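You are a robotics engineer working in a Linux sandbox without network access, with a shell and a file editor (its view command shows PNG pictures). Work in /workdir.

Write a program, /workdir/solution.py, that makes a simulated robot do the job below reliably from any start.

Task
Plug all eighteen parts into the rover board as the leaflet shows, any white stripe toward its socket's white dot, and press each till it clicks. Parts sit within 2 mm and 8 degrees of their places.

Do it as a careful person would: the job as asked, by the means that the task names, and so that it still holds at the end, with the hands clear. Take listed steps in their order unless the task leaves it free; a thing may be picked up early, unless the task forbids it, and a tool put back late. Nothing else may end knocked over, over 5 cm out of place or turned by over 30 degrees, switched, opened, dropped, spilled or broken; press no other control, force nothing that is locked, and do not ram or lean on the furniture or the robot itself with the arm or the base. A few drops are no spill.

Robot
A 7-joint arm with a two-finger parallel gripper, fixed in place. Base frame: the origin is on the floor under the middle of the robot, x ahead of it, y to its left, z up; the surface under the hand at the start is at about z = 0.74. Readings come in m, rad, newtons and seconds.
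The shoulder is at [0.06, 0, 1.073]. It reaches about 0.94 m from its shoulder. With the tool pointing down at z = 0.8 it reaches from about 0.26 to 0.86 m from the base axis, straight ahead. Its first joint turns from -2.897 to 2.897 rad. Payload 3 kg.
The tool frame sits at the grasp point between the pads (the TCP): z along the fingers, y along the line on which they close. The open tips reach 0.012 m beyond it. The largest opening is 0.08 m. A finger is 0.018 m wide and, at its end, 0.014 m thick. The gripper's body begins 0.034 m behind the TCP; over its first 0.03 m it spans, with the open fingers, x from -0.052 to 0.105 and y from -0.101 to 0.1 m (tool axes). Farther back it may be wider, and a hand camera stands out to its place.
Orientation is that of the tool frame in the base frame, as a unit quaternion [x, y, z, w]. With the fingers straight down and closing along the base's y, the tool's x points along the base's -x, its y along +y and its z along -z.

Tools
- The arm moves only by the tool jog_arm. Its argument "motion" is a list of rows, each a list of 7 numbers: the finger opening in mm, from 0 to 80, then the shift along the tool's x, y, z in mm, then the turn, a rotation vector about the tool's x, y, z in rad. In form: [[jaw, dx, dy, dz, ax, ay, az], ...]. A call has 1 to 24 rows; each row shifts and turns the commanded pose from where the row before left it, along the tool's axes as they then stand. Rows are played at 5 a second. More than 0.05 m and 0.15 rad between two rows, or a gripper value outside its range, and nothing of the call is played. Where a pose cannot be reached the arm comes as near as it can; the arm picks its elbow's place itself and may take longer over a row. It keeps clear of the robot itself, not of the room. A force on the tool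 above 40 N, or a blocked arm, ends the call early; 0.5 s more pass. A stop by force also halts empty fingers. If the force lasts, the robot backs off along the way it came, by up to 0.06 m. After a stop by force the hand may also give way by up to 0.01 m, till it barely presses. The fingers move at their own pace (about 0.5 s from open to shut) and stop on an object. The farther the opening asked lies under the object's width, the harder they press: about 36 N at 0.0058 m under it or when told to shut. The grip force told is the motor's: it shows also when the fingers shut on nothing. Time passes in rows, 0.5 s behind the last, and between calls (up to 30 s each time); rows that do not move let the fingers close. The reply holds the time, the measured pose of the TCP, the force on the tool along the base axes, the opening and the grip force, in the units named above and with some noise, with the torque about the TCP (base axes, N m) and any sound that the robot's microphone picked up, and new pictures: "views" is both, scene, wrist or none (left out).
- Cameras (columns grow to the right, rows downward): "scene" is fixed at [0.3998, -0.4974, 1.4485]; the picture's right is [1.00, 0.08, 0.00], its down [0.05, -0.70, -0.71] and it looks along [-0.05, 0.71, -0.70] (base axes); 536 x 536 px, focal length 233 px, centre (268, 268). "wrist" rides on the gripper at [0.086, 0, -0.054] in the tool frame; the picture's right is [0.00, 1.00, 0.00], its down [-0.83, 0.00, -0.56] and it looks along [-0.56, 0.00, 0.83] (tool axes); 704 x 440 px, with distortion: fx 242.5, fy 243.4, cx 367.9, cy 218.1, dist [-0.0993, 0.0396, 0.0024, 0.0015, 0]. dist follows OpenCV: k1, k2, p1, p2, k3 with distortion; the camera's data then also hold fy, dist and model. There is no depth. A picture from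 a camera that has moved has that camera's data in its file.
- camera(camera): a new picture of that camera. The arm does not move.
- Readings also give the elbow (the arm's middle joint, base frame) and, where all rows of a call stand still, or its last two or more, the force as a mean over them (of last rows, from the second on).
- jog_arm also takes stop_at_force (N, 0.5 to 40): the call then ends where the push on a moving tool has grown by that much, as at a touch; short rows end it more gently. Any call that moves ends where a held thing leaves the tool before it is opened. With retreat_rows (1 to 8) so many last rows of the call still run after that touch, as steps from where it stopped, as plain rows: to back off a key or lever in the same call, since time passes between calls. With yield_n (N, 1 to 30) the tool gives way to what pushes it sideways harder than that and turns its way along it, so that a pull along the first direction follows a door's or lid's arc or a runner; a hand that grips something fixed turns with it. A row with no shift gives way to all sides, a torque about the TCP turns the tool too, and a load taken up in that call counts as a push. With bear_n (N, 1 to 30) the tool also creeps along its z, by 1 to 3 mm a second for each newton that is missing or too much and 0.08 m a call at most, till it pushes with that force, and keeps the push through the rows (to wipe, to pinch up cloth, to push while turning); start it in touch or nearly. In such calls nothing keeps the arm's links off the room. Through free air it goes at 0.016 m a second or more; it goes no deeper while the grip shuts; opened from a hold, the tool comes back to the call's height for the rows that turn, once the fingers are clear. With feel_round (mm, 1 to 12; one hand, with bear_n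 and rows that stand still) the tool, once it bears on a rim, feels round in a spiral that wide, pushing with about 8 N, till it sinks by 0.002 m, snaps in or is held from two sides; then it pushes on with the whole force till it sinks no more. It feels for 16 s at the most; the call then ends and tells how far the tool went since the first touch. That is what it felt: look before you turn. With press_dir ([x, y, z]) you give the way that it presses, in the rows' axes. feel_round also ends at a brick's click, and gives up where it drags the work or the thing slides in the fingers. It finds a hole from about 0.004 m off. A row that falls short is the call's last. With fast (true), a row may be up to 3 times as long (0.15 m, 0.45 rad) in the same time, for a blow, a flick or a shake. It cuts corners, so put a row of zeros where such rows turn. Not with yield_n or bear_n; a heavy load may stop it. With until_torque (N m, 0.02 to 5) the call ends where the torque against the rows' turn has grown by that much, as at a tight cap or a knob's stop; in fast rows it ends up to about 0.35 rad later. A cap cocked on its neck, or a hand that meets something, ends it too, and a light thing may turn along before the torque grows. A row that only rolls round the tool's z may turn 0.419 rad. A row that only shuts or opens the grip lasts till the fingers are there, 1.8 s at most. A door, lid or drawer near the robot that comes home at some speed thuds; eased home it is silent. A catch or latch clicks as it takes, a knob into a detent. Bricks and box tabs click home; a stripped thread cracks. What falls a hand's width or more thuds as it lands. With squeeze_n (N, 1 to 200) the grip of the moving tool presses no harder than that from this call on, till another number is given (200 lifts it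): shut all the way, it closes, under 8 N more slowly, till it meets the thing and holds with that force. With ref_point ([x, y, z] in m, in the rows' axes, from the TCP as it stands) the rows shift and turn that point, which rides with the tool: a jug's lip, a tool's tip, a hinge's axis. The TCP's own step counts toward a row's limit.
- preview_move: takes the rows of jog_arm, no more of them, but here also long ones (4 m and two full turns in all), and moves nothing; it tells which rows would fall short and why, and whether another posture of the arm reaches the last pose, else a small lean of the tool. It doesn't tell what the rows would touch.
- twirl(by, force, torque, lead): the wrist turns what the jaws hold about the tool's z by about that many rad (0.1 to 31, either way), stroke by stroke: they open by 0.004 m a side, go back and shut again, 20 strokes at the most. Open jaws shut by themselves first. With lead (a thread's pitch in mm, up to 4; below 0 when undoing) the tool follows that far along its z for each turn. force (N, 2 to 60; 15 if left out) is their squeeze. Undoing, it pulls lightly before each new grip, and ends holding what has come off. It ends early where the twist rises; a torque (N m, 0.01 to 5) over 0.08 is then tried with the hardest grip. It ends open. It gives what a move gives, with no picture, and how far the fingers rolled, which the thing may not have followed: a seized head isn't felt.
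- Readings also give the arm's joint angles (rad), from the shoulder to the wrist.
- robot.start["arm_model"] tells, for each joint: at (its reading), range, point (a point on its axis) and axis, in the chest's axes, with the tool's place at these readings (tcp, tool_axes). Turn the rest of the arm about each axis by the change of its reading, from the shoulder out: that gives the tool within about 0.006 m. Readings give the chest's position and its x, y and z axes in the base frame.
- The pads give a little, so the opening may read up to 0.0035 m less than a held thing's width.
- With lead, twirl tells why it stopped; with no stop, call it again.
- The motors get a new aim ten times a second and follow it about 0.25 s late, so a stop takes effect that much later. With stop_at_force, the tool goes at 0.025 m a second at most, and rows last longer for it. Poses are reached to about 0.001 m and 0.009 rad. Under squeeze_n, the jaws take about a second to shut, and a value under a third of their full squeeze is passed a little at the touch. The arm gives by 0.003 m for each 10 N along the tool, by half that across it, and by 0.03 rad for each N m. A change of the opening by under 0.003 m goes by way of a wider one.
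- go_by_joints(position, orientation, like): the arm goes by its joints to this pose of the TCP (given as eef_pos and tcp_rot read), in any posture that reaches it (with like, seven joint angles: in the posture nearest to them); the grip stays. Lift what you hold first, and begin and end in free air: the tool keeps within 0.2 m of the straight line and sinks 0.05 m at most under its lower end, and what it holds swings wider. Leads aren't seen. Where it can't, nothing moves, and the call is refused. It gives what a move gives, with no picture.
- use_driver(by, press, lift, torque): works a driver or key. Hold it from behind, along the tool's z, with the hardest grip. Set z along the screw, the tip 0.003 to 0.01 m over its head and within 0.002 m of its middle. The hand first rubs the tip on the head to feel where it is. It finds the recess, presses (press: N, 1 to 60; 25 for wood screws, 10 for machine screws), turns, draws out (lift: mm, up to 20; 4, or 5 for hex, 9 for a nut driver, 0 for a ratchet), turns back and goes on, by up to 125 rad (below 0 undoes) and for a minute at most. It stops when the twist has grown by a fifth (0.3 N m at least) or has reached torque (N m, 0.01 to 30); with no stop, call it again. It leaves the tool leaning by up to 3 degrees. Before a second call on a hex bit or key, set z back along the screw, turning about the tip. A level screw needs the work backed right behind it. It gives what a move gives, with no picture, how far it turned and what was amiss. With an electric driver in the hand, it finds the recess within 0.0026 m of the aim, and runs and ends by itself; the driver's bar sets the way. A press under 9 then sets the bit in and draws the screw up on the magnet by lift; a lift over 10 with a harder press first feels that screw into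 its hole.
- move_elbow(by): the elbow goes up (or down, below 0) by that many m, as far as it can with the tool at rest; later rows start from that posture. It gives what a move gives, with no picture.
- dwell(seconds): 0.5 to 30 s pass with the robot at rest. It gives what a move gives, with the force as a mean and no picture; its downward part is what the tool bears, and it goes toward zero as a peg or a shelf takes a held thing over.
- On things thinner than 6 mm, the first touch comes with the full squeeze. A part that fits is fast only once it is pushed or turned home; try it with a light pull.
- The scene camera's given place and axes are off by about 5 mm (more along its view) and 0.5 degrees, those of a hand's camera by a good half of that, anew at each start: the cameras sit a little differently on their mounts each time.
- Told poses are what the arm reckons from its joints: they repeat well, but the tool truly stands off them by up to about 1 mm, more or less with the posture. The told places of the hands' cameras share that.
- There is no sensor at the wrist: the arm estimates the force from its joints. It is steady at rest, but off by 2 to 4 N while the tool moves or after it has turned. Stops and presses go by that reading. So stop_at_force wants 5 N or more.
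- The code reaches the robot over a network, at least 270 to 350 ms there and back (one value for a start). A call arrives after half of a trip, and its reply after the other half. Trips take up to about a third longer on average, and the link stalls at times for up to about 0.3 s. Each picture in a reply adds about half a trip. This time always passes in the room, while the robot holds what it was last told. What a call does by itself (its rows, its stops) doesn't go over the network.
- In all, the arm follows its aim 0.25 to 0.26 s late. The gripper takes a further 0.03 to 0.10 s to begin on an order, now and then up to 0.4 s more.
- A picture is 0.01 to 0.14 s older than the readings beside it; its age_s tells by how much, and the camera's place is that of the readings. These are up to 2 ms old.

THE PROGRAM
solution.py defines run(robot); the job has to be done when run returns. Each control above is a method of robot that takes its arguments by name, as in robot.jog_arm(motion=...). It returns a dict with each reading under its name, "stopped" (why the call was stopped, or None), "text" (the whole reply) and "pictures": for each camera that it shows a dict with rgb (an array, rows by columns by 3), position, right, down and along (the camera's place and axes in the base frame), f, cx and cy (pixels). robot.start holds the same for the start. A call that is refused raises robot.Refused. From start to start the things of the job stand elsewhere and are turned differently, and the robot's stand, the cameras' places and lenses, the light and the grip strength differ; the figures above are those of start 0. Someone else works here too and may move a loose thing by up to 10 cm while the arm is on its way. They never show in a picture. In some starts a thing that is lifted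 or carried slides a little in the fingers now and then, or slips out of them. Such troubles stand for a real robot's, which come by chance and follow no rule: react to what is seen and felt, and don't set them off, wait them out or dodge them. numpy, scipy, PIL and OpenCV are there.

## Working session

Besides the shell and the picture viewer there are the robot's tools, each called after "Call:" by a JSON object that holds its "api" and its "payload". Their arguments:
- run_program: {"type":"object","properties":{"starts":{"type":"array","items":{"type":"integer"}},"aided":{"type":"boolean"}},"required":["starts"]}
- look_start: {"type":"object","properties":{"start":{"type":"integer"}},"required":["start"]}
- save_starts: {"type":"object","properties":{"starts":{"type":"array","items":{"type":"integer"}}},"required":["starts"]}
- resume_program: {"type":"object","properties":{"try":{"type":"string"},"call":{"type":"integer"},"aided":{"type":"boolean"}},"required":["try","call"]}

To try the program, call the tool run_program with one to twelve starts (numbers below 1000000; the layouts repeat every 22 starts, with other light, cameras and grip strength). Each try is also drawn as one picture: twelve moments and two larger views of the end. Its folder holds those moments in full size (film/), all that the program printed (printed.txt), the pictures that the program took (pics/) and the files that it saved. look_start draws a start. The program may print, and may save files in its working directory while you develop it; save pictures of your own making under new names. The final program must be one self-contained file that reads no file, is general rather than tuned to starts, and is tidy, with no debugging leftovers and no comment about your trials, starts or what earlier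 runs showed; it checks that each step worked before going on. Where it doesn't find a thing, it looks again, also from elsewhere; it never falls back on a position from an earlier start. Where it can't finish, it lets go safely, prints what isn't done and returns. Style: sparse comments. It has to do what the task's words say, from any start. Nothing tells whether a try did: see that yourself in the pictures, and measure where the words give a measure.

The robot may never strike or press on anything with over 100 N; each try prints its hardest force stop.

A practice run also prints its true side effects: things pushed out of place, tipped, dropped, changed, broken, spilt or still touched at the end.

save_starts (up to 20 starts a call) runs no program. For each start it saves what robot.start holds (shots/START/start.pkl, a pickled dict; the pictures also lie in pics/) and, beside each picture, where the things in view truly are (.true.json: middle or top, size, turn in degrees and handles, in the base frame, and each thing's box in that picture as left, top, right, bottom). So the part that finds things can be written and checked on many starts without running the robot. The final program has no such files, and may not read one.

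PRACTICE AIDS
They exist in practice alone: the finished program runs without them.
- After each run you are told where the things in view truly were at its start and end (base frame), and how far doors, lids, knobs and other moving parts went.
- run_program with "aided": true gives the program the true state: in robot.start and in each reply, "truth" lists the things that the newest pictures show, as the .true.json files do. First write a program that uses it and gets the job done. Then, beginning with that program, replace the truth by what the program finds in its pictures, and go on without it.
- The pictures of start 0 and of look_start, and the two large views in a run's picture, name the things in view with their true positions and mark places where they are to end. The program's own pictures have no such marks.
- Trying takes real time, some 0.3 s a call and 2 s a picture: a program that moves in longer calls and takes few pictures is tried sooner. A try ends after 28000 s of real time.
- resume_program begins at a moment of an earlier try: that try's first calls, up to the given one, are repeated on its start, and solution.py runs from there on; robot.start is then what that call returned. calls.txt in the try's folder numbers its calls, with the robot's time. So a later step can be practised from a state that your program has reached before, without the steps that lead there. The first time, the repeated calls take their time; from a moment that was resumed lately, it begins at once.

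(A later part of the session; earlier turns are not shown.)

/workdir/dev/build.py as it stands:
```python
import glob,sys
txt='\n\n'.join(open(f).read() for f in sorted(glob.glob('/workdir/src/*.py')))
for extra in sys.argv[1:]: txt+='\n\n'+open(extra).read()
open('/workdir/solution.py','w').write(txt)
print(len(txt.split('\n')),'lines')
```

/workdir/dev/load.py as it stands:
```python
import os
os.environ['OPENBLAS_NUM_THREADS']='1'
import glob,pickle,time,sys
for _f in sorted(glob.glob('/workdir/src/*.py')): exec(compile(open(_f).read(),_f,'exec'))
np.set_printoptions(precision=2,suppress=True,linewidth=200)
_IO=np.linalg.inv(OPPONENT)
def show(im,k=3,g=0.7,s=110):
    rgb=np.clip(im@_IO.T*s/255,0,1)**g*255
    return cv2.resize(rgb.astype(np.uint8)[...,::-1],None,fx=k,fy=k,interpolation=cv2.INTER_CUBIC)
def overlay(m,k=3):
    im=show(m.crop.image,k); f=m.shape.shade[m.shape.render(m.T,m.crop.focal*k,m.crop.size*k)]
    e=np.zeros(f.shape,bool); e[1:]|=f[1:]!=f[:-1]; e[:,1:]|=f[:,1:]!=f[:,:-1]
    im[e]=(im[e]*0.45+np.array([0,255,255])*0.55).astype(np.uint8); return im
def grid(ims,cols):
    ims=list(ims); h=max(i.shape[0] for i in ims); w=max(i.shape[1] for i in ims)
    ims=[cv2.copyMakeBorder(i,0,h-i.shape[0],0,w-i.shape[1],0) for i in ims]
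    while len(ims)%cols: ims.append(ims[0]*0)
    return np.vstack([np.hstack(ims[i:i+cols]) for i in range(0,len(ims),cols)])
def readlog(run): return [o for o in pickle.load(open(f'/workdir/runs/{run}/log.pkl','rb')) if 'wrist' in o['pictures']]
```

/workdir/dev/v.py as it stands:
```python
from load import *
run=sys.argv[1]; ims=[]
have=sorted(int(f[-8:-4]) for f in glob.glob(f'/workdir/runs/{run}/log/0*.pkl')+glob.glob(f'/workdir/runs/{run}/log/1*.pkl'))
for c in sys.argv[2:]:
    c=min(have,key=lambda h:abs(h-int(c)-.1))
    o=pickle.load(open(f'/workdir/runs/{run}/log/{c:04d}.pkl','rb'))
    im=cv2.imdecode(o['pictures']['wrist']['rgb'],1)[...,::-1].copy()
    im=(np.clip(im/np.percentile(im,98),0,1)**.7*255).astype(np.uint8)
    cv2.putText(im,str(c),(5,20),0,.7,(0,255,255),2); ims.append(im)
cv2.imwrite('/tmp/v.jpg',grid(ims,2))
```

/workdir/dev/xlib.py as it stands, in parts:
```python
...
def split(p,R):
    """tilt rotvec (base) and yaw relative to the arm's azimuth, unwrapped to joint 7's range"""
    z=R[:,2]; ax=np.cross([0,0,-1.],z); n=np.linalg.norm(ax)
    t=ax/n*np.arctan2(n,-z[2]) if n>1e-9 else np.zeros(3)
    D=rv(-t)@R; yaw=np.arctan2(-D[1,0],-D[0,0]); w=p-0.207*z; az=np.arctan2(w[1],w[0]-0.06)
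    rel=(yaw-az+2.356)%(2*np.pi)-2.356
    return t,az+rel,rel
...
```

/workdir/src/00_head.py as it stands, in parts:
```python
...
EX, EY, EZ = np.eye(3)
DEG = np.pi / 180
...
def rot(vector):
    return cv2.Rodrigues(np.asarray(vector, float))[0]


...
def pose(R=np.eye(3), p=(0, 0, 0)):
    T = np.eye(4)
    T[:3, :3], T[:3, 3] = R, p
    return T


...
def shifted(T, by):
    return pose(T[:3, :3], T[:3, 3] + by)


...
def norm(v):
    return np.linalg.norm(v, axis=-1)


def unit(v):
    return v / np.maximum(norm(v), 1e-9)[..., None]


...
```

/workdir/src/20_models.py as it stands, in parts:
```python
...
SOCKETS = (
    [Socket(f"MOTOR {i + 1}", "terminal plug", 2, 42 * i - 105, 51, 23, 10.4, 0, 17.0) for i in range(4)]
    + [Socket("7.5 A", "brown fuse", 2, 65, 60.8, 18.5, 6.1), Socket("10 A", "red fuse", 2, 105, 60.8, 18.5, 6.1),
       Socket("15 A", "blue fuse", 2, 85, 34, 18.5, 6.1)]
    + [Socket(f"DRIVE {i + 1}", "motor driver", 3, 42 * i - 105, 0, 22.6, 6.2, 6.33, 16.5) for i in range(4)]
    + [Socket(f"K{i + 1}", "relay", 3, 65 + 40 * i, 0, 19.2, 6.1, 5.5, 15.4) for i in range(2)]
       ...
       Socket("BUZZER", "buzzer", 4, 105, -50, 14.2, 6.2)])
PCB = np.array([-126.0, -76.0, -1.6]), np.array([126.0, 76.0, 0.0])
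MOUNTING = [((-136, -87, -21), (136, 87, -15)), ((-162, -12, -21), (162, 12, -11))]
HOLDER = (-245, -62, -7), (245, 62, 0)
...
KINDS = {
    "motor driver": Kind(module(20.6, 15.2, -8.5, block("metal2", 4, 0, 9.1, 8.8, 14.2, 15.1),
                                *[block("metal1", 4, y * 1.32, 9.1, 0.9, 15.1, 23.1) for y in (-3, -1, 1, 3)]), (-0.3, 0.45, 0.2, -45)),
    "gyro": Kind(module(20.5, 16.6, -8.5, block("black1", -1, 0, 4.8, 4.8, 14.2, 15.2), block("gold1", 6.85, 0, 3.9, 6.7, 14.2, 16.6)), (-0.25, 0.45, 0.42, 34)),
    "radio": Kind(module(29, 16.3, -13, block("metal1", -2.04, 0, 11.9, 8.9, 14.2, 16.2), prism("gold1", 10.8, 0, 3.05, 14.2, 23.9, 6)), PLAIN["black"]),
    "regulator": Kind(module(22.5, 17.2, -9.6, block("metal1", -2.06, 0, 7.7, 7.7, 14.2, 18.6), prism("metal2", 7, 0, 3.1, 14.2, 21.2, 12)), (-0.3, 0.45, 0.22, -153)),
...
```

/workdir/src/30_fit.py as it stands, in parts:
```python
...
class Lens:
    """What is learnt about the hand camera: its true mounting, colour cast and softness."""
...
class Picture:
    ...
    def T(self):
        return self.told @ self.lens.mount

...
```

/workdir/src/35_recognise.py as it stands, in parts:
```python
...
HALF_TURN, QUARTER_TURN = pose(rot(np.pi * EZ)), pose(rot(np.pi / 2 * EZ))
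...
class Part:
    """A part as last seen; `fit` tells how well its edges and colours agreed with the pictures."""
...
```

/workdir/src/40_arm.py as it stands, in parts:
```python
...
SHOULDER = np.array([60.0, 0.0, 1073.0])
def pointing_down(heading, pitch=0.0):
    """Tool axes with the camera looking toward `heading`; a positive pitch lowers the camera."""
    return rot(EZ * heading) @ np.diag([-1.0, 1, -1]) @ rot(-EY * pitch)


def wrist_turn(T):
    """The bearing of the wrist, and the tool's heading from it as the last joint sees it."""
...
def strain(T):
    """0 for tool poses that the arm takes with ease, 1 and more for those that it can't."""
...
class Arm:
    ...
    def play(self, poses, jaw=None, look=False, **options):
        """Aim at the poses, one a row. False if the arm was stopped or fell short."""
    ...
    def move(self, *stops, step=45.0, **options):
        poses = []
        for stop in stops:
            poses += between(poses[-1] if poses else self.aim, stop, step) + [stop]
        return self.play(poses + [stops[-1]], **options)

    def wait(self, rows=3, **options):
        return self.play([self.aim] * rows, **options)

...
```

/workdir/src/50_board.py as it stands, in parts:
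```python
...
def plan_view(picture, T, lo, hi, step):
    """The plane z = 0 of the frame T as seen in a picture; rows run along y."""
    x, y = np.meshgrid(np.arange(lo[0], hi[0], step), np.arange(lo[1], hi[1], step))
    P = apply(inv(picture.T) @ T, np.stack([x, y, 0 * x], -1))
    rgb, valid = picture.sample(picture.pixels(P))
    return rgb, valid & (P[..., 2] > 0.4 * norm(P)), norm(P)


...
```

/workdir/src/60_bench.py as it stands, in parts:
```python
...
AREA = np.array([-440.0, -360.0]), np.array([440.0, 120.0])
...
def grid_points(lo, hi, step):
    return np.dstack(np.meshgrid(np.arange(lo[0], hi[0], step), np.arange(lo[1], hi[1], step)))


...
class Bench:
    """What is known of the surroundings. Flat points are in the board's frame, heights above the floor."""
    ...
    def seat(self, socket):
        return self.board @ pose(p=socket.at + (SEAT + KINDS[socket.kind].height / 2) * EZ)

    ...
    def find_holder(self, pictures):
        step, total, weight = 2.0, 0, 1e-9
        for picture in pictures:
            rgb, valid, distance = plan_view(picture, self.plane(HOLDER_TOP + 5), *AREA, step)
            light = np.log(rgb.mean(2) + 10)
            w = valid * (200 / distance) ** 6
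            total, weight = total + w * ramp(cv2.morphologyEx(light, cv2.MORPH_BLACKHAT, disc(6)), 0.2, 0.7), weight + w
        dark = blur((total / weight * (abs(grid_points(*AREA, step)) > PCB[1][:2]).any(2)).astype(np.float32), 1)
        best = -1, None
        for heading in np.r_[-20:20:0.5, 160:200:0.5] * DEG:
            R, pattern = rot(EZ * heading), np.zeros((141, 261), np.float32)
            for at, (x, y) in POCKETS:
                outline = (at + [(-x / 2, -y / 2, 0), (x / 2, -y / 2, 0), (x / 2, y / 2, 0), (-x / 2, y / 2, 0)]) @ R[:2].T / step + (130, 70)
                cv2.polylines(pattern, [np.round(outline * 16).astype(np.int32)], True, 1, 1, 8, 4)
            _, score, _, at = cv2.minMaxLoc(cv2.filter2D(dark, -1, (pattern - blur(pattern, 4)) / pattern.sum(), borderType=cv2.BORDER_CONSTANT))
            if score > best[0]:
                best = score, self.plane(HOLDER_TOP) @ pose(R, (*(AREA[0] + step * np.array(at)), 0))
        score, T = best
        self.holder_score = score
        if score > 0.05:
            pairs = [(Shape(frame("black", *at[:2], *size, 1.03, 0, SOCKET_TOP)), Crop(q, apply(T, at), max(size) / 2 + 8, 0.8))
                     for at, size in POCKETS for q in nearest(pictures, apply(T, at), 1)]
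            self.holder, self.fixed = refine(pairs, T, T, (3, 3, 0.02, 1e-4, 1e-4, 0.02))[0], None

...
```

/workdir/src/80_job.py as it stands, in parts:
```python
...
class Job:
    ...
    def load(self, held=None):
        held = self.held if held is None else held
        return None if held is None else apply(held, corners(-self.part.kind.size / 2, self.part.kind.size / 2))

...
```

```bash
cd /workdir/dev; cat ../src/50_board.py | sed -n 1,60p; cat >> load.py <<'E'
def calls(run): return sorted(int(f[-8:-4]) for f in glob.glob(f'/workdir/runs/{run}/log/[0-9]*.pkl'))
def reading(run,c):
    o=pickle.load(open(f'/workdir/runs/{run}/log/{c:04d}.pkl','rb')); o['pictures']['wrist']['rgb']=cv2.imdecode(o['pictures']['wrist']['rgb'],1); return o
def getstate(run,c=0):
    fs=sorted(glob.glob(f'/workdir/runs/{run}/log/state_*.pk')); f=([f for f in fs if int(f[-7:-3])<=c] or fs[:1])[-1]
    s=pickle.load(open(f,'rb')); lens=Lens(); lens.mount,lens.gain=s['mount'],s['gain']; b=Bench(s['board'])
    for k in ('holder','front','side','leaflet','clutter'): setattr(b,k,s[k])
    b.loose=[Part(KINDS[n],T) for n,T in s['loose']]; b.seated={k:Part(KINDS[k.kind],b.seat(k)) for k in SOCKETS if k.label in s['seated']}
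    return b,lens
E
python3 - <<'E'
from load import *
run='012_start16'; b,lens=getstate(run); ims=[]
for c in (7,11,13,20):
    q=Picture(reading(run,c),lens); rgb,valid,_=plan_view(q,b.board,(-150,-100),(150,100),0.4)
    im=(np.clip(rgb/np.percentile(rgb,98),0,1)**.7*255).astype(np.uint8)[...,::-1].copy()
    for x,y in itertools.product((-126,126),(-76,76)): cv2.drawMarker(im,(int((x+150)/.4),int((y+100)/.4)),(0,0,255),0,20)
    ims.append(im[::-1])
cv2.imwrite('/tmp/v.jpg',grid(ims,2))
E
```

```text
# ---------------------------------------------------------------- finding the board

def plan_view(picture, T, lo, hi, step):
    """The plane z = 0 of the frame T as seen in a picture; rows run along y."""
    x, y = np.meshgrid(np.arange(lo[0], hi[0], step), np.arange(lo[1], hi[1], step))
    P = apply(inv(picture.T) @ T, np.stack([x, y, 0 * x], -1))
    rgb, valid = picture.sample(picture.pixels(P))
    return rgb, valid & (P[..., 2] > 0.4 * norm(P)), norm(P)


def greenness(rgb):
    return ramp((rgb[..., 1] - np.maximum(rgb[..., 0], rgb[..., 2])) / (rgb[..., 1] + 15), 0.06, 0.16)


def board_outline(picture):
    """The likeliest place of a green plate of the board's size, and the share of it that is seen."""
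    lo, step = np.array([-400.0, -1000.0]), 4.0
    rgb, valid, distance = plan_view(picture, pose(p=BOARD_TOP * EZ), lo, (1100, 1000), step)
    green = ((2 * cv2.morphologyEx(greenness(rgb), cv2.MORPH_CLOSE, np.ones((5, 5))) - 1) * (valid & (distance < 800))).astype(np.float32)
    x, y = np.meshgrid(*[(np.arange(91) - 45) * step] * 2)
    best = -1e9, None
    for heading in np.arange(0, 180, 4) * DEG:
        c, s = np.cos(heading), np.sin(heading)
        outside = np.maximum(abs(c * x + s * y) - PCB[1][0], abs(c * y - s * x) - PCB[1][1])
        plate = (outside < 0) / np.sum(outside < 0)
        score = cv2.filter2D(green, -1, plate, borderType=cv2.BORDER_CONSTANT)
        score -= cv2.filter2D(np.maximum(green, 0), -1, ((outside > 4) & (outside < 24)) * 2 * plate.max(), borderType=cv2.BORDER_CONSTANT)
        _, top, _, at = cv2.minMaxLoc(score)
        if top > best[0]:
            best = top, pose(rot(EZ * heading), (*(lo + step * np.array(at)), BOARD_TOP))
    score, T = best
    return (T if T[:3, 1] @ (T[:3, 3] - SHOULDER) > 0 else T @ pose(rot(EZ * np.pi))), score


def dot_contrast(picture, T):
    """How well the white dots and dark sockets stand out if the board is at T."""
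    dots = np.array([s.dot for s in SOCKETS if s.dot is not None])
    walls = np.array([(lo + hi) / 2 + EX * k * (hi - lo) for s in SOCKETS[4:] for lo, hi in s.boxes for k in (-0.35, 0.35)])
    grey = np.log(blur(picture.rgb[..., 0].astype(np.float32), 0.8) + 15)
    local = grey - cv2.medianBlur(grey, 5) + grey - blur(grey, 5)
    values = [cv2.remap(local, picture.project(np.einsum("nij,kj->nki", T[:, :3, :3], P) + T[:, None, :3, 3]), None, cv2.INTER_LINEAR)
              for P in (dots, walls)]
    return np.minimum(values[0], 1).mean(1) - values[1].mean(1)


def snap_to_dots(picture, T):
    for reach in (14, 3):
        grid = np.linspace(-reach, reach, 15)
        tries = np.array([T @ twist([x, y, 0, 0, 0, a / 200]) for x in grid for y in grid for a in grid])
        scores = dot_contrast(picture, tries)
        T = tries[np.argmax(scores)]
    return T, scores.max()


def socket_crops(picture, T, coarse=1.0, farthest=260):
    pairs = []
    for socket in SOCKETS:
        spot = apply(T, socket.at + (-3, 0, 3))
        ray = spot - picture.T[:3, 3]
        if norm(ray) < farthest and -unit(ray)[2] > 0.45 and picture.shows(apply(T, socket.at + corners((-16, -7, 0), (10, 7, 5)))).any():
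```

View /tmp/v.jpg

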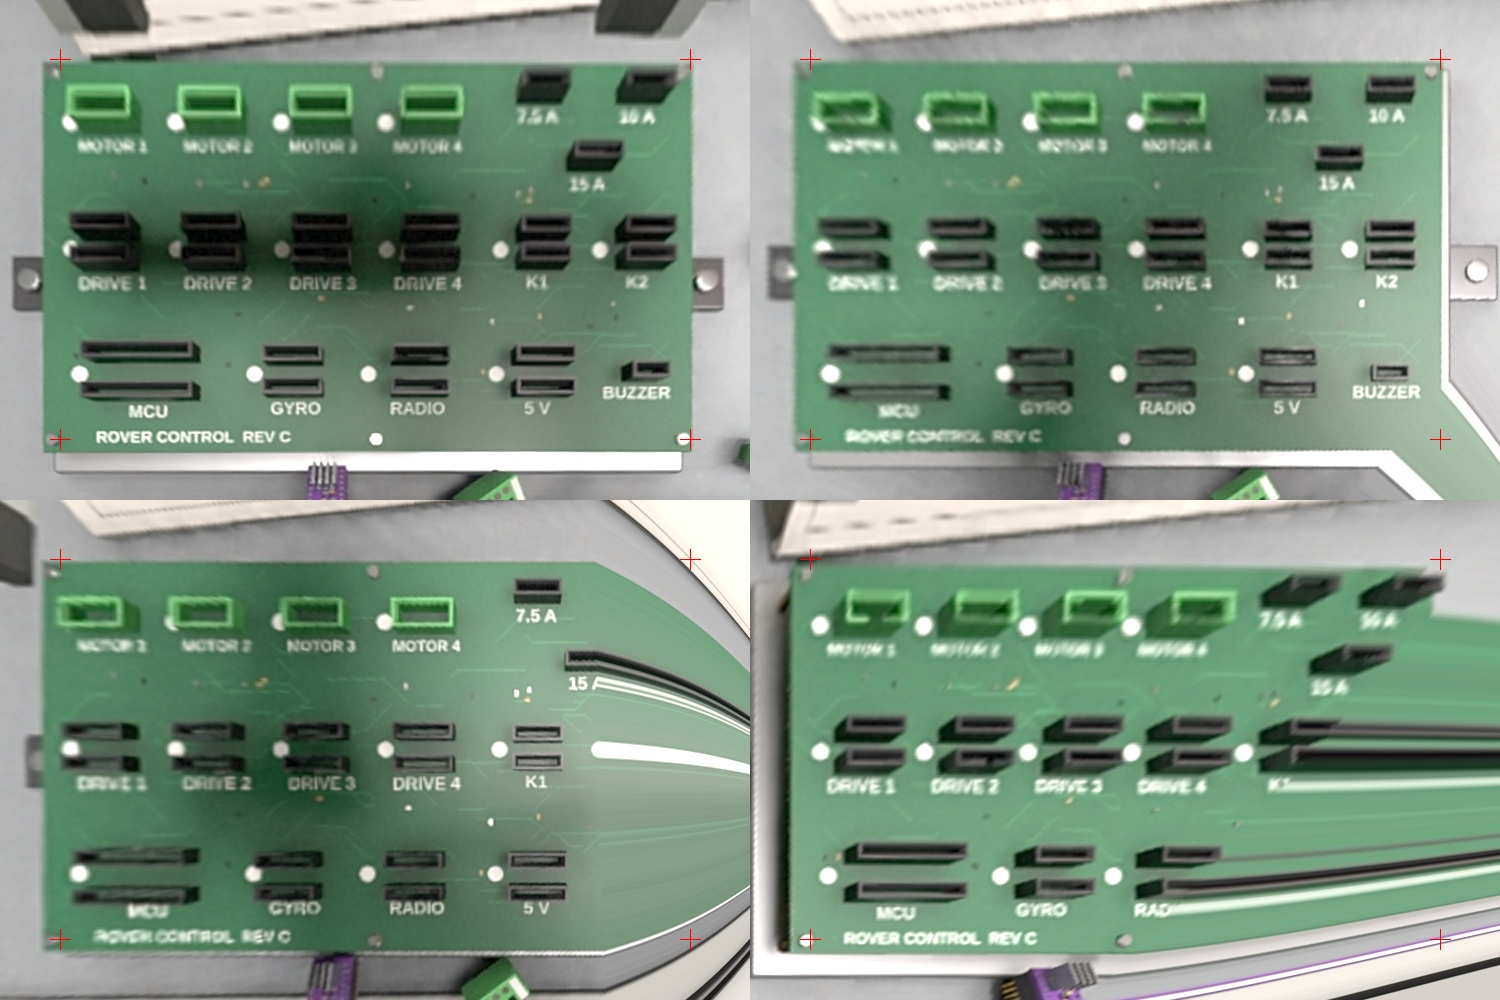

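```bash
cd /workdir; python3 - <<'E'
import re
p='src/20_models.py'; s=open(p).read()
s=s.replace("PCB = np.array([-126.0, -76.0, -1.6]), np.array([126.0, 76.0, 0.0])","PCB = np.array([-133.0, -81.5, -1.6]), np.array([127.0, 75.5, 0.0])")
s=s.replace("MOUNTING = [((-136, -87, -21), (136, 87, -15)), ((-162, -12, -21), (162, 12, -11))]","MOUNTING = [((-141, -89.5, -21), (135, 83.5, -13.4)), ((-166, -15, -21), (160, 9, -11))]")
open(p,'w').write(s)
p='src/50_board.py'; s=open(p).read()
s=s.replace("""    x, y = np.meshgrid(*[(np.arange(91) - 45) * step] * 2)
""","""    x, y = np.meshgrid(*[(np.arange(91) - 45) * step] * 2)
    half, middle = (PCB[1] - PCB[0]) / 2, (PCB[1] + PCB[0]) / 2 * (1, 1, 0)
""").replace("- PCB[1][0], abs(c * y - s * x) - PCB[1][1])","- half[0], abs(c * y - s * x) - half[1])")
s=s.replace("return (T if T[:3, 1] @ (T[:3, 3] - SHOULDER) > 0 else T @ pose(rot(EZ * np.pi))), score","return (T if T[:3, 1] @ (T[:3, 3] - SHOULDER) > 0 else T @ HALF_TURN) @ pose(p=-middle), score")
open(p,'w').write(s)
p='src/60_bench.py'; s=open(p).read()
s=s.replace("(abs(grid_points(*AREA, step)) > PCB[1][:2]).any(2)","(abs(grid_points(*AREA, step)) > -PCB[0][:2]).any(2)")
open(p,'w').write(s)
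E
cat > dev/x_wedge.py <<'E'
import pickle
np.set_printoptions(precision=2,suppress=True,linewidth=200)
def run(robot):
    arm=Arm(robot); arm.jaw=0; T0=arm.T.copy()
    arm.wait(3,squeeze_n=200); print(arm.T[:3,3],arm.force,arm.opening,arm.reading['moment'])
    for k in range(12):
        arm.play([shifted(arm.aim,(2 if k<6 else 5)*EZ)]*4,look=k in (3,5,8,11))
        print(k,arm.T[:3,3]-T0[:3,3],arm.force,arm.reading['moment'],'%.1f'%arm.opening,[l for l in arm.reading['text'].split('\n') if 'heard' in l],[(t['centre'],t['tilt']) for t in arm.reading.get('truth',[]) if 'holder' in t['name']],flush=True)
E
python3 dev/build.py dev/x_wedge.py
```

```text
1674 lines
```

Call:
{"api": "resume_program", "payload": {"try": "012_start3", "call": 424, "aided": true}}

```text
start 3: the program ran to its end; ended at 977 s after 13 calls; force stops 0; side effects: rb driver3 is still touched; picture: runs/015_start3/film.png
truly, at the start (base frame, m): controller module middle [0.283, 0.456, 0.756], turned 168.0 degrees; gyro module middle [0.48, 0.313, 0.747], turned 152.0 degrees; radio module middle [0.588, 0.227, 0.752], turned 173.0 degrees; regulator module middle [0.311, 0.241, 0.751], turned -96.0 degrees; motor driver module middle [0.42, 0.375, 0.748], turned -66.0 degrees; motor driver module middle [0.336, 0.302, 0.761], turned 114.0 degrees; relay middle [0.219, 0.411, 0.748], turned -92.0 degrees; terminal plug middle [0.354, 0.478, 0.753], turned 73.0 degrees; terminal plug middle [0.581, 0.342, 0.75], turned -131.0 degrees; terminal plug middle [0.263, 0.318, 0.75], turned -50.0 degrees; terminal plug middle [0.628, 0.252, 0.75], turned 34.0 degrees; brown fuse middle [0.353, 0.15, 0.743], turned -7.0 degrees; red fuse middle [0.511, 0.187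, 0.75], turned -61.0 degrees; blue fuse middle [0.383, 0.444, 0.75], turned -62.0 degrees; thumb nut middle [0.676, 0.024, 0.822], turned -58.0 degrees; scrap tray middle [0.536, 0.04, 0.751], turned -58.0 degrees
truly, at the end (base frame, m): controller module middle [0.283, 0.455, 0.777], turned 168.0 degrees; radio module middle [0.588, 0.227, 0.752], turned 173.0 degrees; regulator module middle [0.311, 0.241, 0.751], turned -96.0 degrees; buzzer module middle [0.18, 0.458, 0.749], turned 75.0 degrees; motor driver module middle [0.286, 0.627, 0.748], turned -52.0 degrees; motor driver module middle [0.412, 0.579, 0.774], turned -57.0 degrees; motor driver module middle [0.335, 0.301, 0.803], turned 115.0 degrees; relay middle [0.219, 0.411, 0.748], turned -92.0 degrees; terminal plug middle [0.477, 0.57, 0.773], turned -58.0 degrees; terminal plug middle [0.5, 0.535, 0.773], turned -57.0 degrees; terminal plug middle [0.455, 0.606, 0.773], turned -57.0 degrees; blue fuse middle [0.542, 0.436, 0.773], turned 123.0 degrees; module holder middle [0.319, 0.394, 0.776], turned -61.0 degrees; scrap tray middle [0.536, 0.04, 0.751], turned -58.0 degrees; rover board leaflet middle [0.669, 0.556, 0.873], turned -64.0 degrees; thumb nut middle [0.676, 0.024, 0.822], turned -58.0 degrees
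[336.3 301.9 772.6] [ 0.8  -0.92 -1.56] 20.299999999999997 [-0.02, 0.11, 0.05]
0 [-0.1  0.   0.1] [ 0.25 -0.54 -4.68] [-0.03, 0.1, 0.06] 20.3 [] [([0.318, 0.396, 0.748], 0)]
1 [-0.2 -0.1  2. ] [ 0.35  0.57 -5.82] [-0.14, 0.14, -0.01] 20.3 [] [([0.318, 0.396, 0.749], 1)]
2 [-0.3  0.   5. ] [-0.2   0.83 -6.53] [-0.03, 0.03, 0.0] 20.3 [] [([0.318, 0.396, 0.751], 1)]
3 [-0.4  0.1  6.5] [-0.42  1.27 -6.82] [-0.07, 0.02, 0.0] 19.9 [] [([0.318, 0.396, 0.752], 1)]
4 [-0.4  0.4  8.6] [-0.24  1.77 -6.02] [-0.17, 0.0, 0.02] 19.9 [] [([0.318, 0.396, 0.753], 1)]
5 [-0.4  0.1 10.7] [ 0.61  1.69 -5.84] [-0.17, 0.14, 0.06] 19.9 [] [([0.318, 0.396, 0.755], 2)]
6 [-0.5  0.2 15.1] [ 0.35  0.1  -7.03] [0.05, 0.09, -0.01] 19.9 [] [([0.318, 0.396, 0.758], 2)]
7 [-0.1 -0.6 21.1] [-0.06  1.51 -6.44] [-0.09, 0.17, 0.05] 19.9 [] [([0.319, 0.395, 0.762], 3)]
8 [-0.3 -0.5 25.4] [ 0.15  1.07 -8.32] [0.0, 0.13, 0.01] 19.9 [] [([0.319, 0.395, 0.765], 4)]
9 [-0.4 -0.3 31. ] [-0.21  0.03 -5.71] [-0.01, 0.06, -0.05] 19.9 [] [([0.319, 0.395, 0.769], 5)]
10 [-0.6  0.2 36.1] [ 0.78  0.55 -5.95] [-0.06, 0.18, -0.12] 19.9 [] [([0.319, 0.395, 0.772], 6)]
11 [-0.8 -0.7 41.7] [ 0.8   0.05 -6.6 ] [0.06, 0.25, 0.01] 19.9 [] [([0.319, 0.394, 0.776], 7)]
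```

```bash
cd /workdir; cat > dev/x_wedge.py <<'E'
import pickle
np.set_printoptions(precision=2,suppress=True,linewidth=200)
def run(robot):
    arm=Arm(robot); arm.jaw=0; T0=arm.T.copy()
    def say(k): print(k,arm.T[:3,3]-T0[:3,3],arm.force,arm.reading['moment'],'%.1f'%arm.opening,[l for l in arm.reading['text'].split('\n') if 'heard' in l],[(t['name'][:8],t['centre'],t['tilt']) for t in arm.reading.get('truth',[]) if 'holder' in t['name'] or 'driver' in t['name'] and norm(np.array(t['centre'])*1000-T0[:3,3])<50],flush=True)
    arm.wait(3,squeeze_n=200)
    def about(v,lift): return shifted(T0@pose(p=19*EZ)@pose(rot(np.array(v)*DEG))@pose(p=-19*EZ),lift*EZ)
    for a,l in ((0,4),(8,5),(-8,5),(14,6),(-14,6),(20,7),(-20,7),(0,8),(0,16)):
        arm.move(about((a,0,0),l)); arm.wait(2,look=True); say((a,l))
E
python3 dev/build.py dev/x_wedge.py
```

```text
1675 lines
```

Call:
{"api": "resume_program", "payload": {"try": "012_start3", "call": 424, "aided": true}}

```text
start 3: the program ran to its end; ended at 986 s after 19 calls; force stops 0; side effects: rb driver3 is still touched; picture: runs/016_start3/film.png
truly, at the start (base frame, m): controller module middle [0.283, 0.456, 0.756], turned 168.0 degrees; gyro module middle [0.48, 0.313, 0.747], turned 152.0 degrees; radio module middle [0.588, 0.227, 0.752], turned 173.0 degrees; regulator module middle [0.311, 0.241, 0.751], turned -96.0 degrees; motor driver module middle [0.42, 0.375, 0.748], turned -66.0 degrees; motor driver module middle [0.336, 0.302, 0.761], turned 114.0 degrees; relay middle [0.219, 0.411, 0.748], turned -92.0 degrees; terminal plug middle [0.354, 0.478, 0.753], turned 73.0 degrees; terminal plug middle [0.581, 0.342, 0.75], turned -131.0 degrees; terminal plug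 middle [0.263, 0.318, 0.75], turned -50.0 degrees; terminal plug middle [0.628, 0.252, 0.75], turned 34.0 degrees; brown fuse middle [0.353, 0.15, 0.743], turned -7.0 degrees; red fuse middle [0.511, 0.187, 0.75], turned -61.0 degrees; blue fuse middle [0.383, 0.444, 0.75], turned -62.0 degrees; thumb nut middle [0.676, 0.024, 0.822], turned -58.0 degrees; scrap tray middle [0.536, 0.04, 0.751], turned -58.0 degrees
truly, at the end (base frame, m): controller module middle [0.287, 0.457, 0.763], turned 166.0 degrees; gyro module middle [0.48, 0.313, 0.747], turned 152.0 degrees; radio module middle [0.588, 0.227, 0.752], turned 173.0 degrees; regulator module middle [0.311, 0.241, 0.751], turned -96.0 degrees; motor driver module middle [0.286, 0.627, 0.748], turned -52.0 degrees; motor driver module middle [0.42, 0.375, 0.748], turned -66.0 degrees; motor driver module middle [0.336, 0.301, 0.776], turned 115.0 degrees; relay middle [0.219, 0.411, 0.748], turned -92.0 degrees; module holder middle [0.321, 0.395, 0.756], turned -63.0 degrees; scrap tray middle [0.536, 0.04, 0.751], turned -58.0 degrees; rover board leaflet middle [0.669, 0.556, 0.873], turned -64.0 degrees; thumb nut middle [0.676, 0.024, 0.822], turned -58.0 degrees
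(0, 4) [ 0.  -0.1  2. ] [ 0.15 -0.12 -5.97] [-0.04, 0.14, 0.02] 20.3 [] [('motor dr', [0.336, 0.302, 0.764], 0), ('module h', [0.318, 0.396, 0.749], 1)]
(8, 5) [-1.7  1.9  3.4] [ 0.88 -0.21 -6.09] [0.05, 0.08, -0.05] 20.3 [] [('motor dr', [0.335, 0.302, 0.765], 8), ('module h', [0.318, 0.395, 0.751], 1)]
(-8, 5) [ 1.1 -2.8  3.7] [-0.63  1.13 -5.69] [-0.09, 0.01, 0.02] 19.9 [] [('motor dr', [0.337, 0.3, 0.765], 8), ('module h', [0.319, 0.396, 0.749], 1)]
(14, 6) [-1.9  3.4  3.9] [ 1.13 -1.82 -5.77] [0.04, 0.18, -0.03] 19.9 [] [('motor dr', [0.335, 0.303, 0.766], 14), ('module h', [0.319, 0.395, 0.751], 1)]
(-14, 6) [ 2.1 -4.4  4. ] [-0.2  -0.03 -6.94] [0.05, 0.07, 0.0] 19.9 [] [('motor dr', [0.337, 0.3, 0.766], 15), ('module h', [0.32, 0.397, 0.749], 1)]
(20, 7) [-2.7  5.4  4.8] [ 1.59 -0.92 -4.46] [-0.06, 0.18, -0.12] 19.9 [] [('motor dr', [0.335, 0.304, 0.767], 17), ('module h', [0.32, 0.396, 0.752], 1)]
(-20, 7) [ 2.4 -6.4  4.9] [ 0.39  0.69 -6.61] [-0.07, 0.12, -0.02] 19.9 [] [('motor dr', [0.337, 0.299, 0.767], 22), ('module h', [0.32, 0.397, 0.748], 1)]
(0, 8) [ 0.1 -0.2  6.6] [-0.31  0.44 -5.9 ] [0.02, 0.07, 0.03] 19.9 [] [('motor dr', [0.336, 0.302, 0.768], 2), ('module h', [0.321, 0.397, 0.75], 1)]
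(0, 16) [-0.1 -1.3 15.2] [-0.57  0.88 -7.02] [-0.07, 0.04, -0.05] 19.9 [] [('motor dr', [0.336, 0.301, 0.776], 2), ('module h', [0.321, 0.395, 0.756], 3)]
```

```bash
cd /workdir; cat > dev/x_wedge.py <<'E'
import pickle
np.set_printoptions(precision=2,suppress=True,linewidth=200)
def run(robot):
    arm=Arm(robot); arm.jaw=0; T0=arm.T.copy()
    def say(k): print(k,arm.T[:3,3]-T0[:3,3],arm.force,arm.reading['moment'],'%.1f'%arm.opening,[l for l in arm.reading['text'].split('\n') if 'heard' in l],[(t['name'][:8],t['centre'],t['tilt'],t['yaw']) for t in arm.reading.get('truth',[]) if 'holder' in t['name'] or 'driver' in t['name'] and norm(np.array(t['centre'])*1000-T0[:3,3])<50],flush=True)
    arm.wait(3,squeeze_n=200)
    def about(v,lift): return shifted(T0@pose(p=19*EZ)@pose(rot(np.array(v)*DEG))@pose(p=-19*EZ),lift*EZ)
    for v,l in (((0,0,0),4),((0,0,10),4),((0,0,-10),4),((0,0,0),10),((0,0,0),3),((0,15,0),5),((0,-15,0),5),((0,0,0),10),((0,0,0),3),((0,30,0),6),((0,-30,0),6),((0,0,0),14)):
        arm.move(about(v,l)); arm.wait(2,look=True); say((v,l))
E
python3 dev/build.py dev/x_wedge.py
```

```text
1675 lines
```

Call:
{"api": "resume_program", "payload": {"try": "012_start3", "call": 424, "aided": true}}

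```text
start 3: the program ran to its end; ended at 996 s after 25 calls; force stops 0; side effects: rb driver3 is still touched; picture: runs/017_start3/film.png
truly, at the start (base frame, m): controller module middle [0.283, 0.456, 0.756], turned 168.0 degrees; gyro module middle [0.48, 0.313, 0.747], turned 152.0 degrees; radio module middle [0.588, 0.227, 0.752], turned 173.0 degrees; regulator module middle [0.311, 0.241, 0.751], turned -96.0 degrees; motor driver module middle [0.42, 0.375, 0.748], turned -66.0 degrees; motor driver module middle [0.336, 0.302, 0.761], turned 114.0 degrees; relay middle [0.219, 0.411, 0.748], turned -92.0 degrees; terminal plug middle [0.354, 0.478, 0.753], turned 73.0 degrees; terminal plug middle [0.581, 0.342, 0.75], turned -131.0 degrees; terminal plug middle [0.263, 0.318, 0.75], turned -50.0 degrees; terminal plug middle [0.628, 0.252, 0.75], turned 34.0 degrees; brown fuse middle [0.353, 0.15, 0.743], turned -7.0 degrees; red fuse middle [0.511, 0.187, 0.75], turned -61.0 degrees; blue fuse middle [0.383, 0.444, 0.75], turned -62.0 degrees; thumb nut middle [0.676, 0.024, 0.822], turned -58.0 degrees; scrap tray middle [0.536, 0.04, 0.751], turned -58.0 degrees
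truly, at the end (base frame, m): controller module middle [0.292, 0.456, 0.756], turned 167.0 degrees; gyro module middle [0.48, 0.313, 0.747], turned 152.0 degrees; radio module middle [0.588, 0.227, 0.752], turned 173.0 degrees; regulator module middle [0.311, 0.241, 0.751], turned -96.0 degrees; motor driver module middle [0.292, 0.629, 0.748], turned -56.0 degrees; motor driver module middle [0.421, 0.376, 0.748], turned -58.0 degrees; motor driver module middle [0.338, 0.303, 0.776], turned 114.0 degrees; relay middle [0.219, 0.411, 0.748], turned -92.0 degrees; module holder middle [0.327, 0.396, 0.747], turned -62.0 degrees; scrap tray middle [0.536, 0.04, 0.751], turned -58.0 degrees; rover board leaflet middle [0.669, 0.556, 0.873], turned -64.0 degrees; thumb nut middle [0.676, 0.024, 0.822], turned -58.0 degrees
((0, 0, 0), 4) [ 0.  -0.1  2. ] [-0.09  0.27 -5.67] [-0.07, 0.1, 0.02] 20.3 [] [('motor dr', [0.336, 0.302, 0.764], 0, 116.0), ('module h', [0.318, 0.396, 0.749], 1, -61.0)]
((0, 0, 10), 4) [-0.2 -0.3  2.6] [-0.17  2.14 -6.2 ] [-0.05, -0.01, 0.06] 20.3 [] [('motor dr', [0.336, 0.302, 0.764], 1, 106.0), ('module h', [0.322, 0.395, 0.749], 0, -63.0)]
((0, 0, -10), 4) [ 0.1 -0.3  2.8] [-0.22  0.92 -6.2 ] [0.04, 0.07, -0.09] 19.9 [] [('motor dr', [0.336, 0.301, 0.764], 1, 125.0), ('module h', [0.324, 0.395, 0.749], 1, -63.0)]
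((0, 0, 0), 10) [-0.1 -0.4  8.9] [ 1.13 -0.59 -5.21] [0.01, 0.24, -0.09] 19.9 [] [('motor dr', [0.336, 0.301, 0.77], 1, 115.0), ('module h', [0.323, 0.395, 0.753], 2, -63.0)]
((0, 0, 0), 3) [-0.1 -0.6  1.7] [ 0.41  1.02 -3.66] [-0.15, 0.17, 0.0] 19.9 [] [('motor dr', [0.336, 0.301, 0.763], 1, 115.0), ('module h', [0.323, 0.395, 0.748], 0, -63.0)]
((0, 15, 0), 5) [4.4 1.5 3.5] [-1.29 -0.34 -2.79] [0.0, -0.12, -0.14] 19.9 [] [('motor dr', [0.338, 0.302, 0.765], 7, 115.0), ('module h', [0.324, 0.395, 0.749], 1, -63.0)]
((0, -15, 0), 5) [-4.8 -2.5  3.7] [ 1.59  0.46 -2.3 ] [0.03, 0.2, -0.02] 19.9 [] [('motor dr', [0.334, 0.3, 0.766], 20, 115.0), ('module h', [0.325, 0.396, 0.747], 0, -63.0)]
((0, 0, 0), 10) [-0.2 -0.5  9.4] [-1.43  0.65 -3.25] [-0.17, -0.16, -0.11] 19.9 [] [('motor dr', [0.336, 0.302, 0.771], 5, 115.0), ('module h', [0.325, 0.396, 0.747], 0, -63.0)]
((0, 0, 0), 3) [ 0.1 -0.3  4.1] [0.53 0.1  4.  ] [-0.1, 0.01, -0.01] 19.9 [] [('motor dr', [0.337, 0.302, 0.766], 6, 115.0), ('module h', [0.325, 0.396, 0.747], 0, -63.0)]
((0, 30, 0), 6) [8.8 3.9 4.9] [1.59 2.25 5.04] [-0.27, 0.19, -0.12] 19.9 [] [('motor dr', [0.34, 0.304, 0.768], 25, 116.0), ('module h', [0.325, 0.396, 0.747], 0, -63.0)]
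((0, -30, 0), 6) [-9.  -4.3  3. ] [ 1.79 -0.19 -1.99] [0.1, 0.11, -0.03] 20.3 [] [('motor dr', [0.334, 0.301, 0.768], 63, 115.0), ('module h', [0.327, 0.396, 0.747], 0, -62.0)]
((0, 0, 0), 14) [-0.2  0.1 13.4] [ 0.41 -0.66 -3.04] [0.04, 0.01, 0.1] 20.3 [] [('motor dr', [0.338, 0.303, 0.776], 33, 114.0), ('module h', [0.327, 0.396, 0.747], 0, -62.0)]
```

```bash
cd /workdir/dev; python3 - <<'E'
from load import *
rows=[]
for run in ('012_start3','012_start16'):
    for c in calls(run):
        o=pickle.load(open(f'/workdir/runs/{run}/log/{c:04d}.pkl','rb'))
        T=pose(Rotation.from_quat(o['tcp_rot']).as_matrix(),np.array(o['eef_pos'])*1000)
        rows.append((run,c,T,np.array(o['joint angles']),np.array(o['elbow'])*1000))
pickle.dump(rows,open('/tmp/joints.pk','wb'))
for r,c,T,q,e in rows:
    if r=='012_start3' and (c>775 or c in(35,41,51,314,322,331,491,500)): print(c,T[:3,3].round(),T[:3,2],q,'strain %.2f'%strain(T))
Q=np.array([r[3] for r in rows]); print(np.percentile(Q,[0,2,10,50,90,98,100],axis=0))
print(np.array([r[3] for r in rows if r[0]=='012_start3'])[::9,[0,2,4,5,6]].T)
E
python3 v.py 012_start3 784 794
```

```text
35 [352. 140. 775.] [ 0.12  0.9  -0.42] [-0.58  0.48  0.49  2.75  1.59  0.91 -3.17] strain 0.83
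41 [353. 139. 776.] [ 0.11  0.9  -0.43] [ 0.19  0.42 -0.2   2.75  1.7   1.21 -3.13] strain 0.81
51 [544. 460. 802.] [ 0.36  0.22 -0.91] [ 1.07  0.72 -0.25  2.    0.42  0.04 -3.2 ] strain 0.00
314 [627. 305. 780.] [ 0.55 -0.34 -0.76] [ 1.38  0.98 -0.82  1.98 -0.16  0.25 -1.54] strain 0.00
322 [131. 600. 782.] [ 0.63  0.44 -0.64] [ 0.48  1.25  1.15  2.15 -2.32  1.48  2.07] strain 0.41
331 [128. 603. 797.] [ 0.63  0.44 -0.64] [ 0.48  1.25  1.18  2.15 -2.3   1.51  2.05] strain 0.36
491 [293. 630. 784.] [-0.41 -0.32 -0.85] [ 0.66  1.36  0.96  0.99 -0.64  1.6  -2.39] strain 0.09
500 [510. 364. 802.] [-0.46  0.74 -0.5 ] [-0.22  0.87  0.7   1.96  0.69  0.85  0.79] strain -0.00
777 [378. 540. 813.] [ 0.01  0.01 -1.  ] [ 0.16  0.97  0.98  1.85 -1.04  0.93 -0.5 ] strain 0.00
778 [475. 358. 808.] [ 0. -0. -1.] [-0.28  0.8   0.97  2.14 -1.02  0.78 -0.38] strain 0.00
779 [494. 312. 798.] [ 0.    0.01 -1.  ] [-0.12  0.6   0.68  2.22 -0.73  0.55  1.25] strain -0.00
781 [473. 309. 794.] [ 0. -0. -1.] [-0.52  0.94  1.1   2.22 -1.24  0.87 -2.11] strain 0.00
784 [489. 310. 786.] [-0.69  0.36 -0.63] [-0.24  0.92  0.72  1.85  0.12  1.14  0.83] strain -0.00
792 [164. 576. 801.] [ 0.53  0.4  -0.75] [ 2.2   0.94 -0.58  1.81  2.36 -0.31 -0.96] strain 0.35
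795 [168. 573. 852.] [ 0.53  0.4  -0.75] [ 2.17  0.79 -0.55  1.86  2.31 -0.37 -1.  ] strain 0.25
796 [179. 590. 863.] [ 0.35  0.28 -0.89] [ 1.75  0.75 -0.29  1.56  2.86 -0.57 -2.01] strain -0.00
797 [179. 590. 863.] [ 0.34  0.28 -0.9 ] [ 1.74  0.74 -0.28  1.56  2.85 -0.58 -2.04] strain -0.00
798 [180. 589. 864.] [ 0.33  0.29 -0.9 ] [ 1.72  0.73 -0.26  1.56  2.85 -0.57 -2.05] strain -0.00
799 [180. 589. 864.] [ 0.32  0.28 -0.9 ] [ 1.7   0.73 -0.25  1.56  2.85 -0.57 -2.07] strain -0.00
800 [179. 588. 863.] [ 0.3   0.28 -0.91] [ 1.67  0.73 -0.21  1.57  2.84 -0.57 -2.13] strain -0.00
801 [179. 589. 863.] [ 0.3   0.28 -0.91] [ 1.66  0.72 -0.19  1.57  2.83 -0.58 -2.15] strain -0.00
802 [176. 588. 863.] [ 0.29  0.29 -0.91] [ 1.64  0.72 -0.16  1.57  2.82 -0.58 -2.2 ] strain -0.00
803 [177. 587. 863.] [ 0.28  0.28 -0.92] [ 1.62  0.71 -0.15  1.57  2.81 -0.58 -2.23] strain -0.00
804 [177. 586. 862.] [ 0.27  0.29 -0.92] [ 1.61  0.71 -0.13  1.58  2.82 -0.57 -2.24] strain -0.00
[[-0.94 -0.04 -1.03  0.97 -2.32 -0.58 -3.54]
 [-0.5   0.06 -0.79  1.07 -1.05  0.04 -2.81]
 [-0.15  0.29 -0.02  1.52 -0.8   0.34 -2.09]
 [ 0.43  0.64  0.53  2.   -0.4   0.65 -0.17]
 [ 0.97  0.94  0.87  2.56  0.11  0.96  1.03]
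 [ 1.67  1.23  1.1   2.74  1.16  1.21  1.63]
 [ 2.2   1.42  1.33  2.81  2.86  1.62  2.07]]
[[ 0.45  0.22 -0.04  0.61  1.42  1.29  1.31  1.8   1.05  0.48  0.85  0.38  0.18  0.26  0.37  0.69  0.32  0.62  0.05 -0.02  0.6   0.07  0.49 -0.08 -0.17  0.51 -0.11  0.43 -0.15 -0.3   0.46 -0.21
   0.39 -0.21 -0.34  0.06  1.75]
 [ 0.46  0.41  0.34 -0.09 -0.92 -0.72 -1.02 -0.67 -0.02  1.18  0.53  0.98  0.59  0.6   0.52  0.4   0.6   0.62  0.26  0.25  0.52  0.85  0.76  0.4   0.39  0.64  1.01  0.84  0.48  0.52  0.71  1.1
   0.89  0.54  0.56  0.9  -0.29]
 [-0.16 -0.29  0.01  0.05  1.05  0.73  1.13  0.66  0.05 -2.3  -0.54 -0.68 -0.5  -0.53 -0.53 -0.35 -0.14 -0.57 -0.22 -0.16 -0.46 -0.23 -0.72 -0.34 -0.25 -0.57 -0.33 -0.79 -0.4  -0.34 -0.64 -0.41
  -0.85 -0.46 -0.37 -1.4   2.86]
 [ 0.88  0.78  0.5   0.19  0.65  0.81  0.97  0.46  0.15  1.51  1.05  1.61  0.73  0.81  0.77  0.91  0.47  0.73  0.72  0.54  0.94  0.49  0.78  0.74  0.55  0.97  0.5   0.83  0.75  0.57  0.99  0.52
   0.85  0.77  0.58  0.38 -0.57]
 [ 0.48  0.23 -0.27 -0.31 -0.83 -1.42  0.56  0.26 -2.71  2.05  0.99 -2.5  -0.47 -0.63 -0.55  0.65  0.48  0.12  0.57  0.49  0.7   0.55  0.2   0.64  0.55  0.76  0.62  0.24  0.68  0.61  0.79  0.67
   0.27  0.71  0.63  1.26 -2.01]]
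```

```bash
cd /workdir/dev; python3 - <<'E'
from load import *
m=pickle.load(open('/workdir/shots/0/start.pkl','rb'))['arm_model']
def fk(q):
    T=np.eye(4)
    for a,p,d in zip(m['axis'],m['point'],q-np.array(m['at'])):
        R=rot(np.array(a)/norm(np.array(a))*d); p=np.array(p)*1000; T=T@pose(R,p-R@p)
    return pose(p=(0,0,1073))@T@pose(np.array(m['tool_axes']).T,np.array(m['tcp'])*1000)
rows=pickle.load(open('/tmp/joints.pk','rb')); print('fk err',max(norm(fk(r[3])[:3,3]-r[2][:3,3]) for r in rows))
def wrist(T):
    z = T[..., :3, 2]
    d = T[..., :3, 3] - 207 * z - SHOULDER
    along = np.sum(d * z, -1)
    d = d - 88 * unit(d - along[..., None] * z)
    stretch, (bearing, turn) = np.clip(norm(d), 100, 900), wrist_turn(T)
    forearm = np.arcsin(d[..., 2] / stretch) - np.arccos(np.minimum((47600 + stretch ** 2) / (785.6 * stretch), 1)) - 0.21
    outward = z[..., 0] * np.cos(bearing) + z[..., 1] * np.sin(bearing)
    side = z[..., 1] * np.cos(bearing) - z[..., 0] * np.sin(bearing)
    return forearm - np.arctan2(z[..., 2], outward), np.arcsin(side), turn
for r in (350,400,450,500,600,700,800,850): print(r,np.array(wrist(pose(pointing_down(0),(r,0,780)))))
rng=np.random.default_rng(0); out=[]
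while len(out)<14:
    q=np.array([0,rng.uniform(0,1.2),0,rng.uniform(1,2.7),rng.uniform(-2.5,2.5),rng.uniform(0,1.5),rng.uniform(-2,1)]); T=fk(q)
    if 760<T[2,3]<830 and T[2,2]<-.45 and T[0,3]>400:
        b,s,t=wrist(T); out.append(0); print(q[4:],'| b,s',np.array([b,s]),'j5',np.arctan2(s,b).round(2),'-turn-j7',(-t-q[6]).round(2))
E
```

```text
fk err 1.7023373790983507
350 [-0.02  0.    0.  ]
400 [0.06 0.   0.  ]
450 [0.15 0.   0.  ]
500 [0.23 0.   0.  ]
600 [0.4 0.  0. ]
700 [0.6 0.  0. ]
800 [0.85 0.   0.  ]
850 [1.07 0.   0.  ]
[0.62 0.13 0.5 ] | b,s [0.07 0.11] j5 1.0 -turn-j7 0.52
[ 1.88  0.09 -0.99] | b,s [-0.29  0.18] j5 2.58 -turn-j7 1.71
[-1.37  0.19 -1.14] | b,s [-0.08 -0.24] j5 -1.89 -turn-j7 -1.13
[ 1.55  0.84 -1.13] | b,s [-0.03  0.88] j5 1.61 -turn-j7 1.22
[ 1.74  0.22 -0.78] | b,s [-0.24  0.29] j5 2.26 -turn-j7 1.52
[-2.13  0.11  0.61] | b,s [-0.36 -0.18] j5 -2.68 -turn-j7 -1.98
[1.5  0.72 0.44] | b,s [-0.    0.75] j5 1.57 -turn-j7 1.21
[1.99 0.13 0.09] | b,s [-0.33  0.21] j5 2.57 -turn-j7 1.81
[ 0.06  0.04 -1.51] | b,s [0.04 0.01] j5 0.18 -turn-j7 0.05
[-2.03  0.01 -1.03] | b,s [-0.28 -0.08] j5 -2.86 -turn-j7 -1.78
[-1.15  1.01 -0.3 ] | b,s [ 0.54 -0.85] j5 -1.0 -turn-j7 -0.87
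[-0.41  0.58 -0.17] | b,s [ 0.54 -0.2 ] j5 -0.36 -turn-j7 -0.32
[-1.35  0.22  0.25] | b,s [-0.07 -0.28] j5 -1.81 -turn-j7 -1.12
[-2.37  0.28 -1.27] | b,s [-0.59 -0.27] j5 -2.71 -turn-j7 -2.15
```

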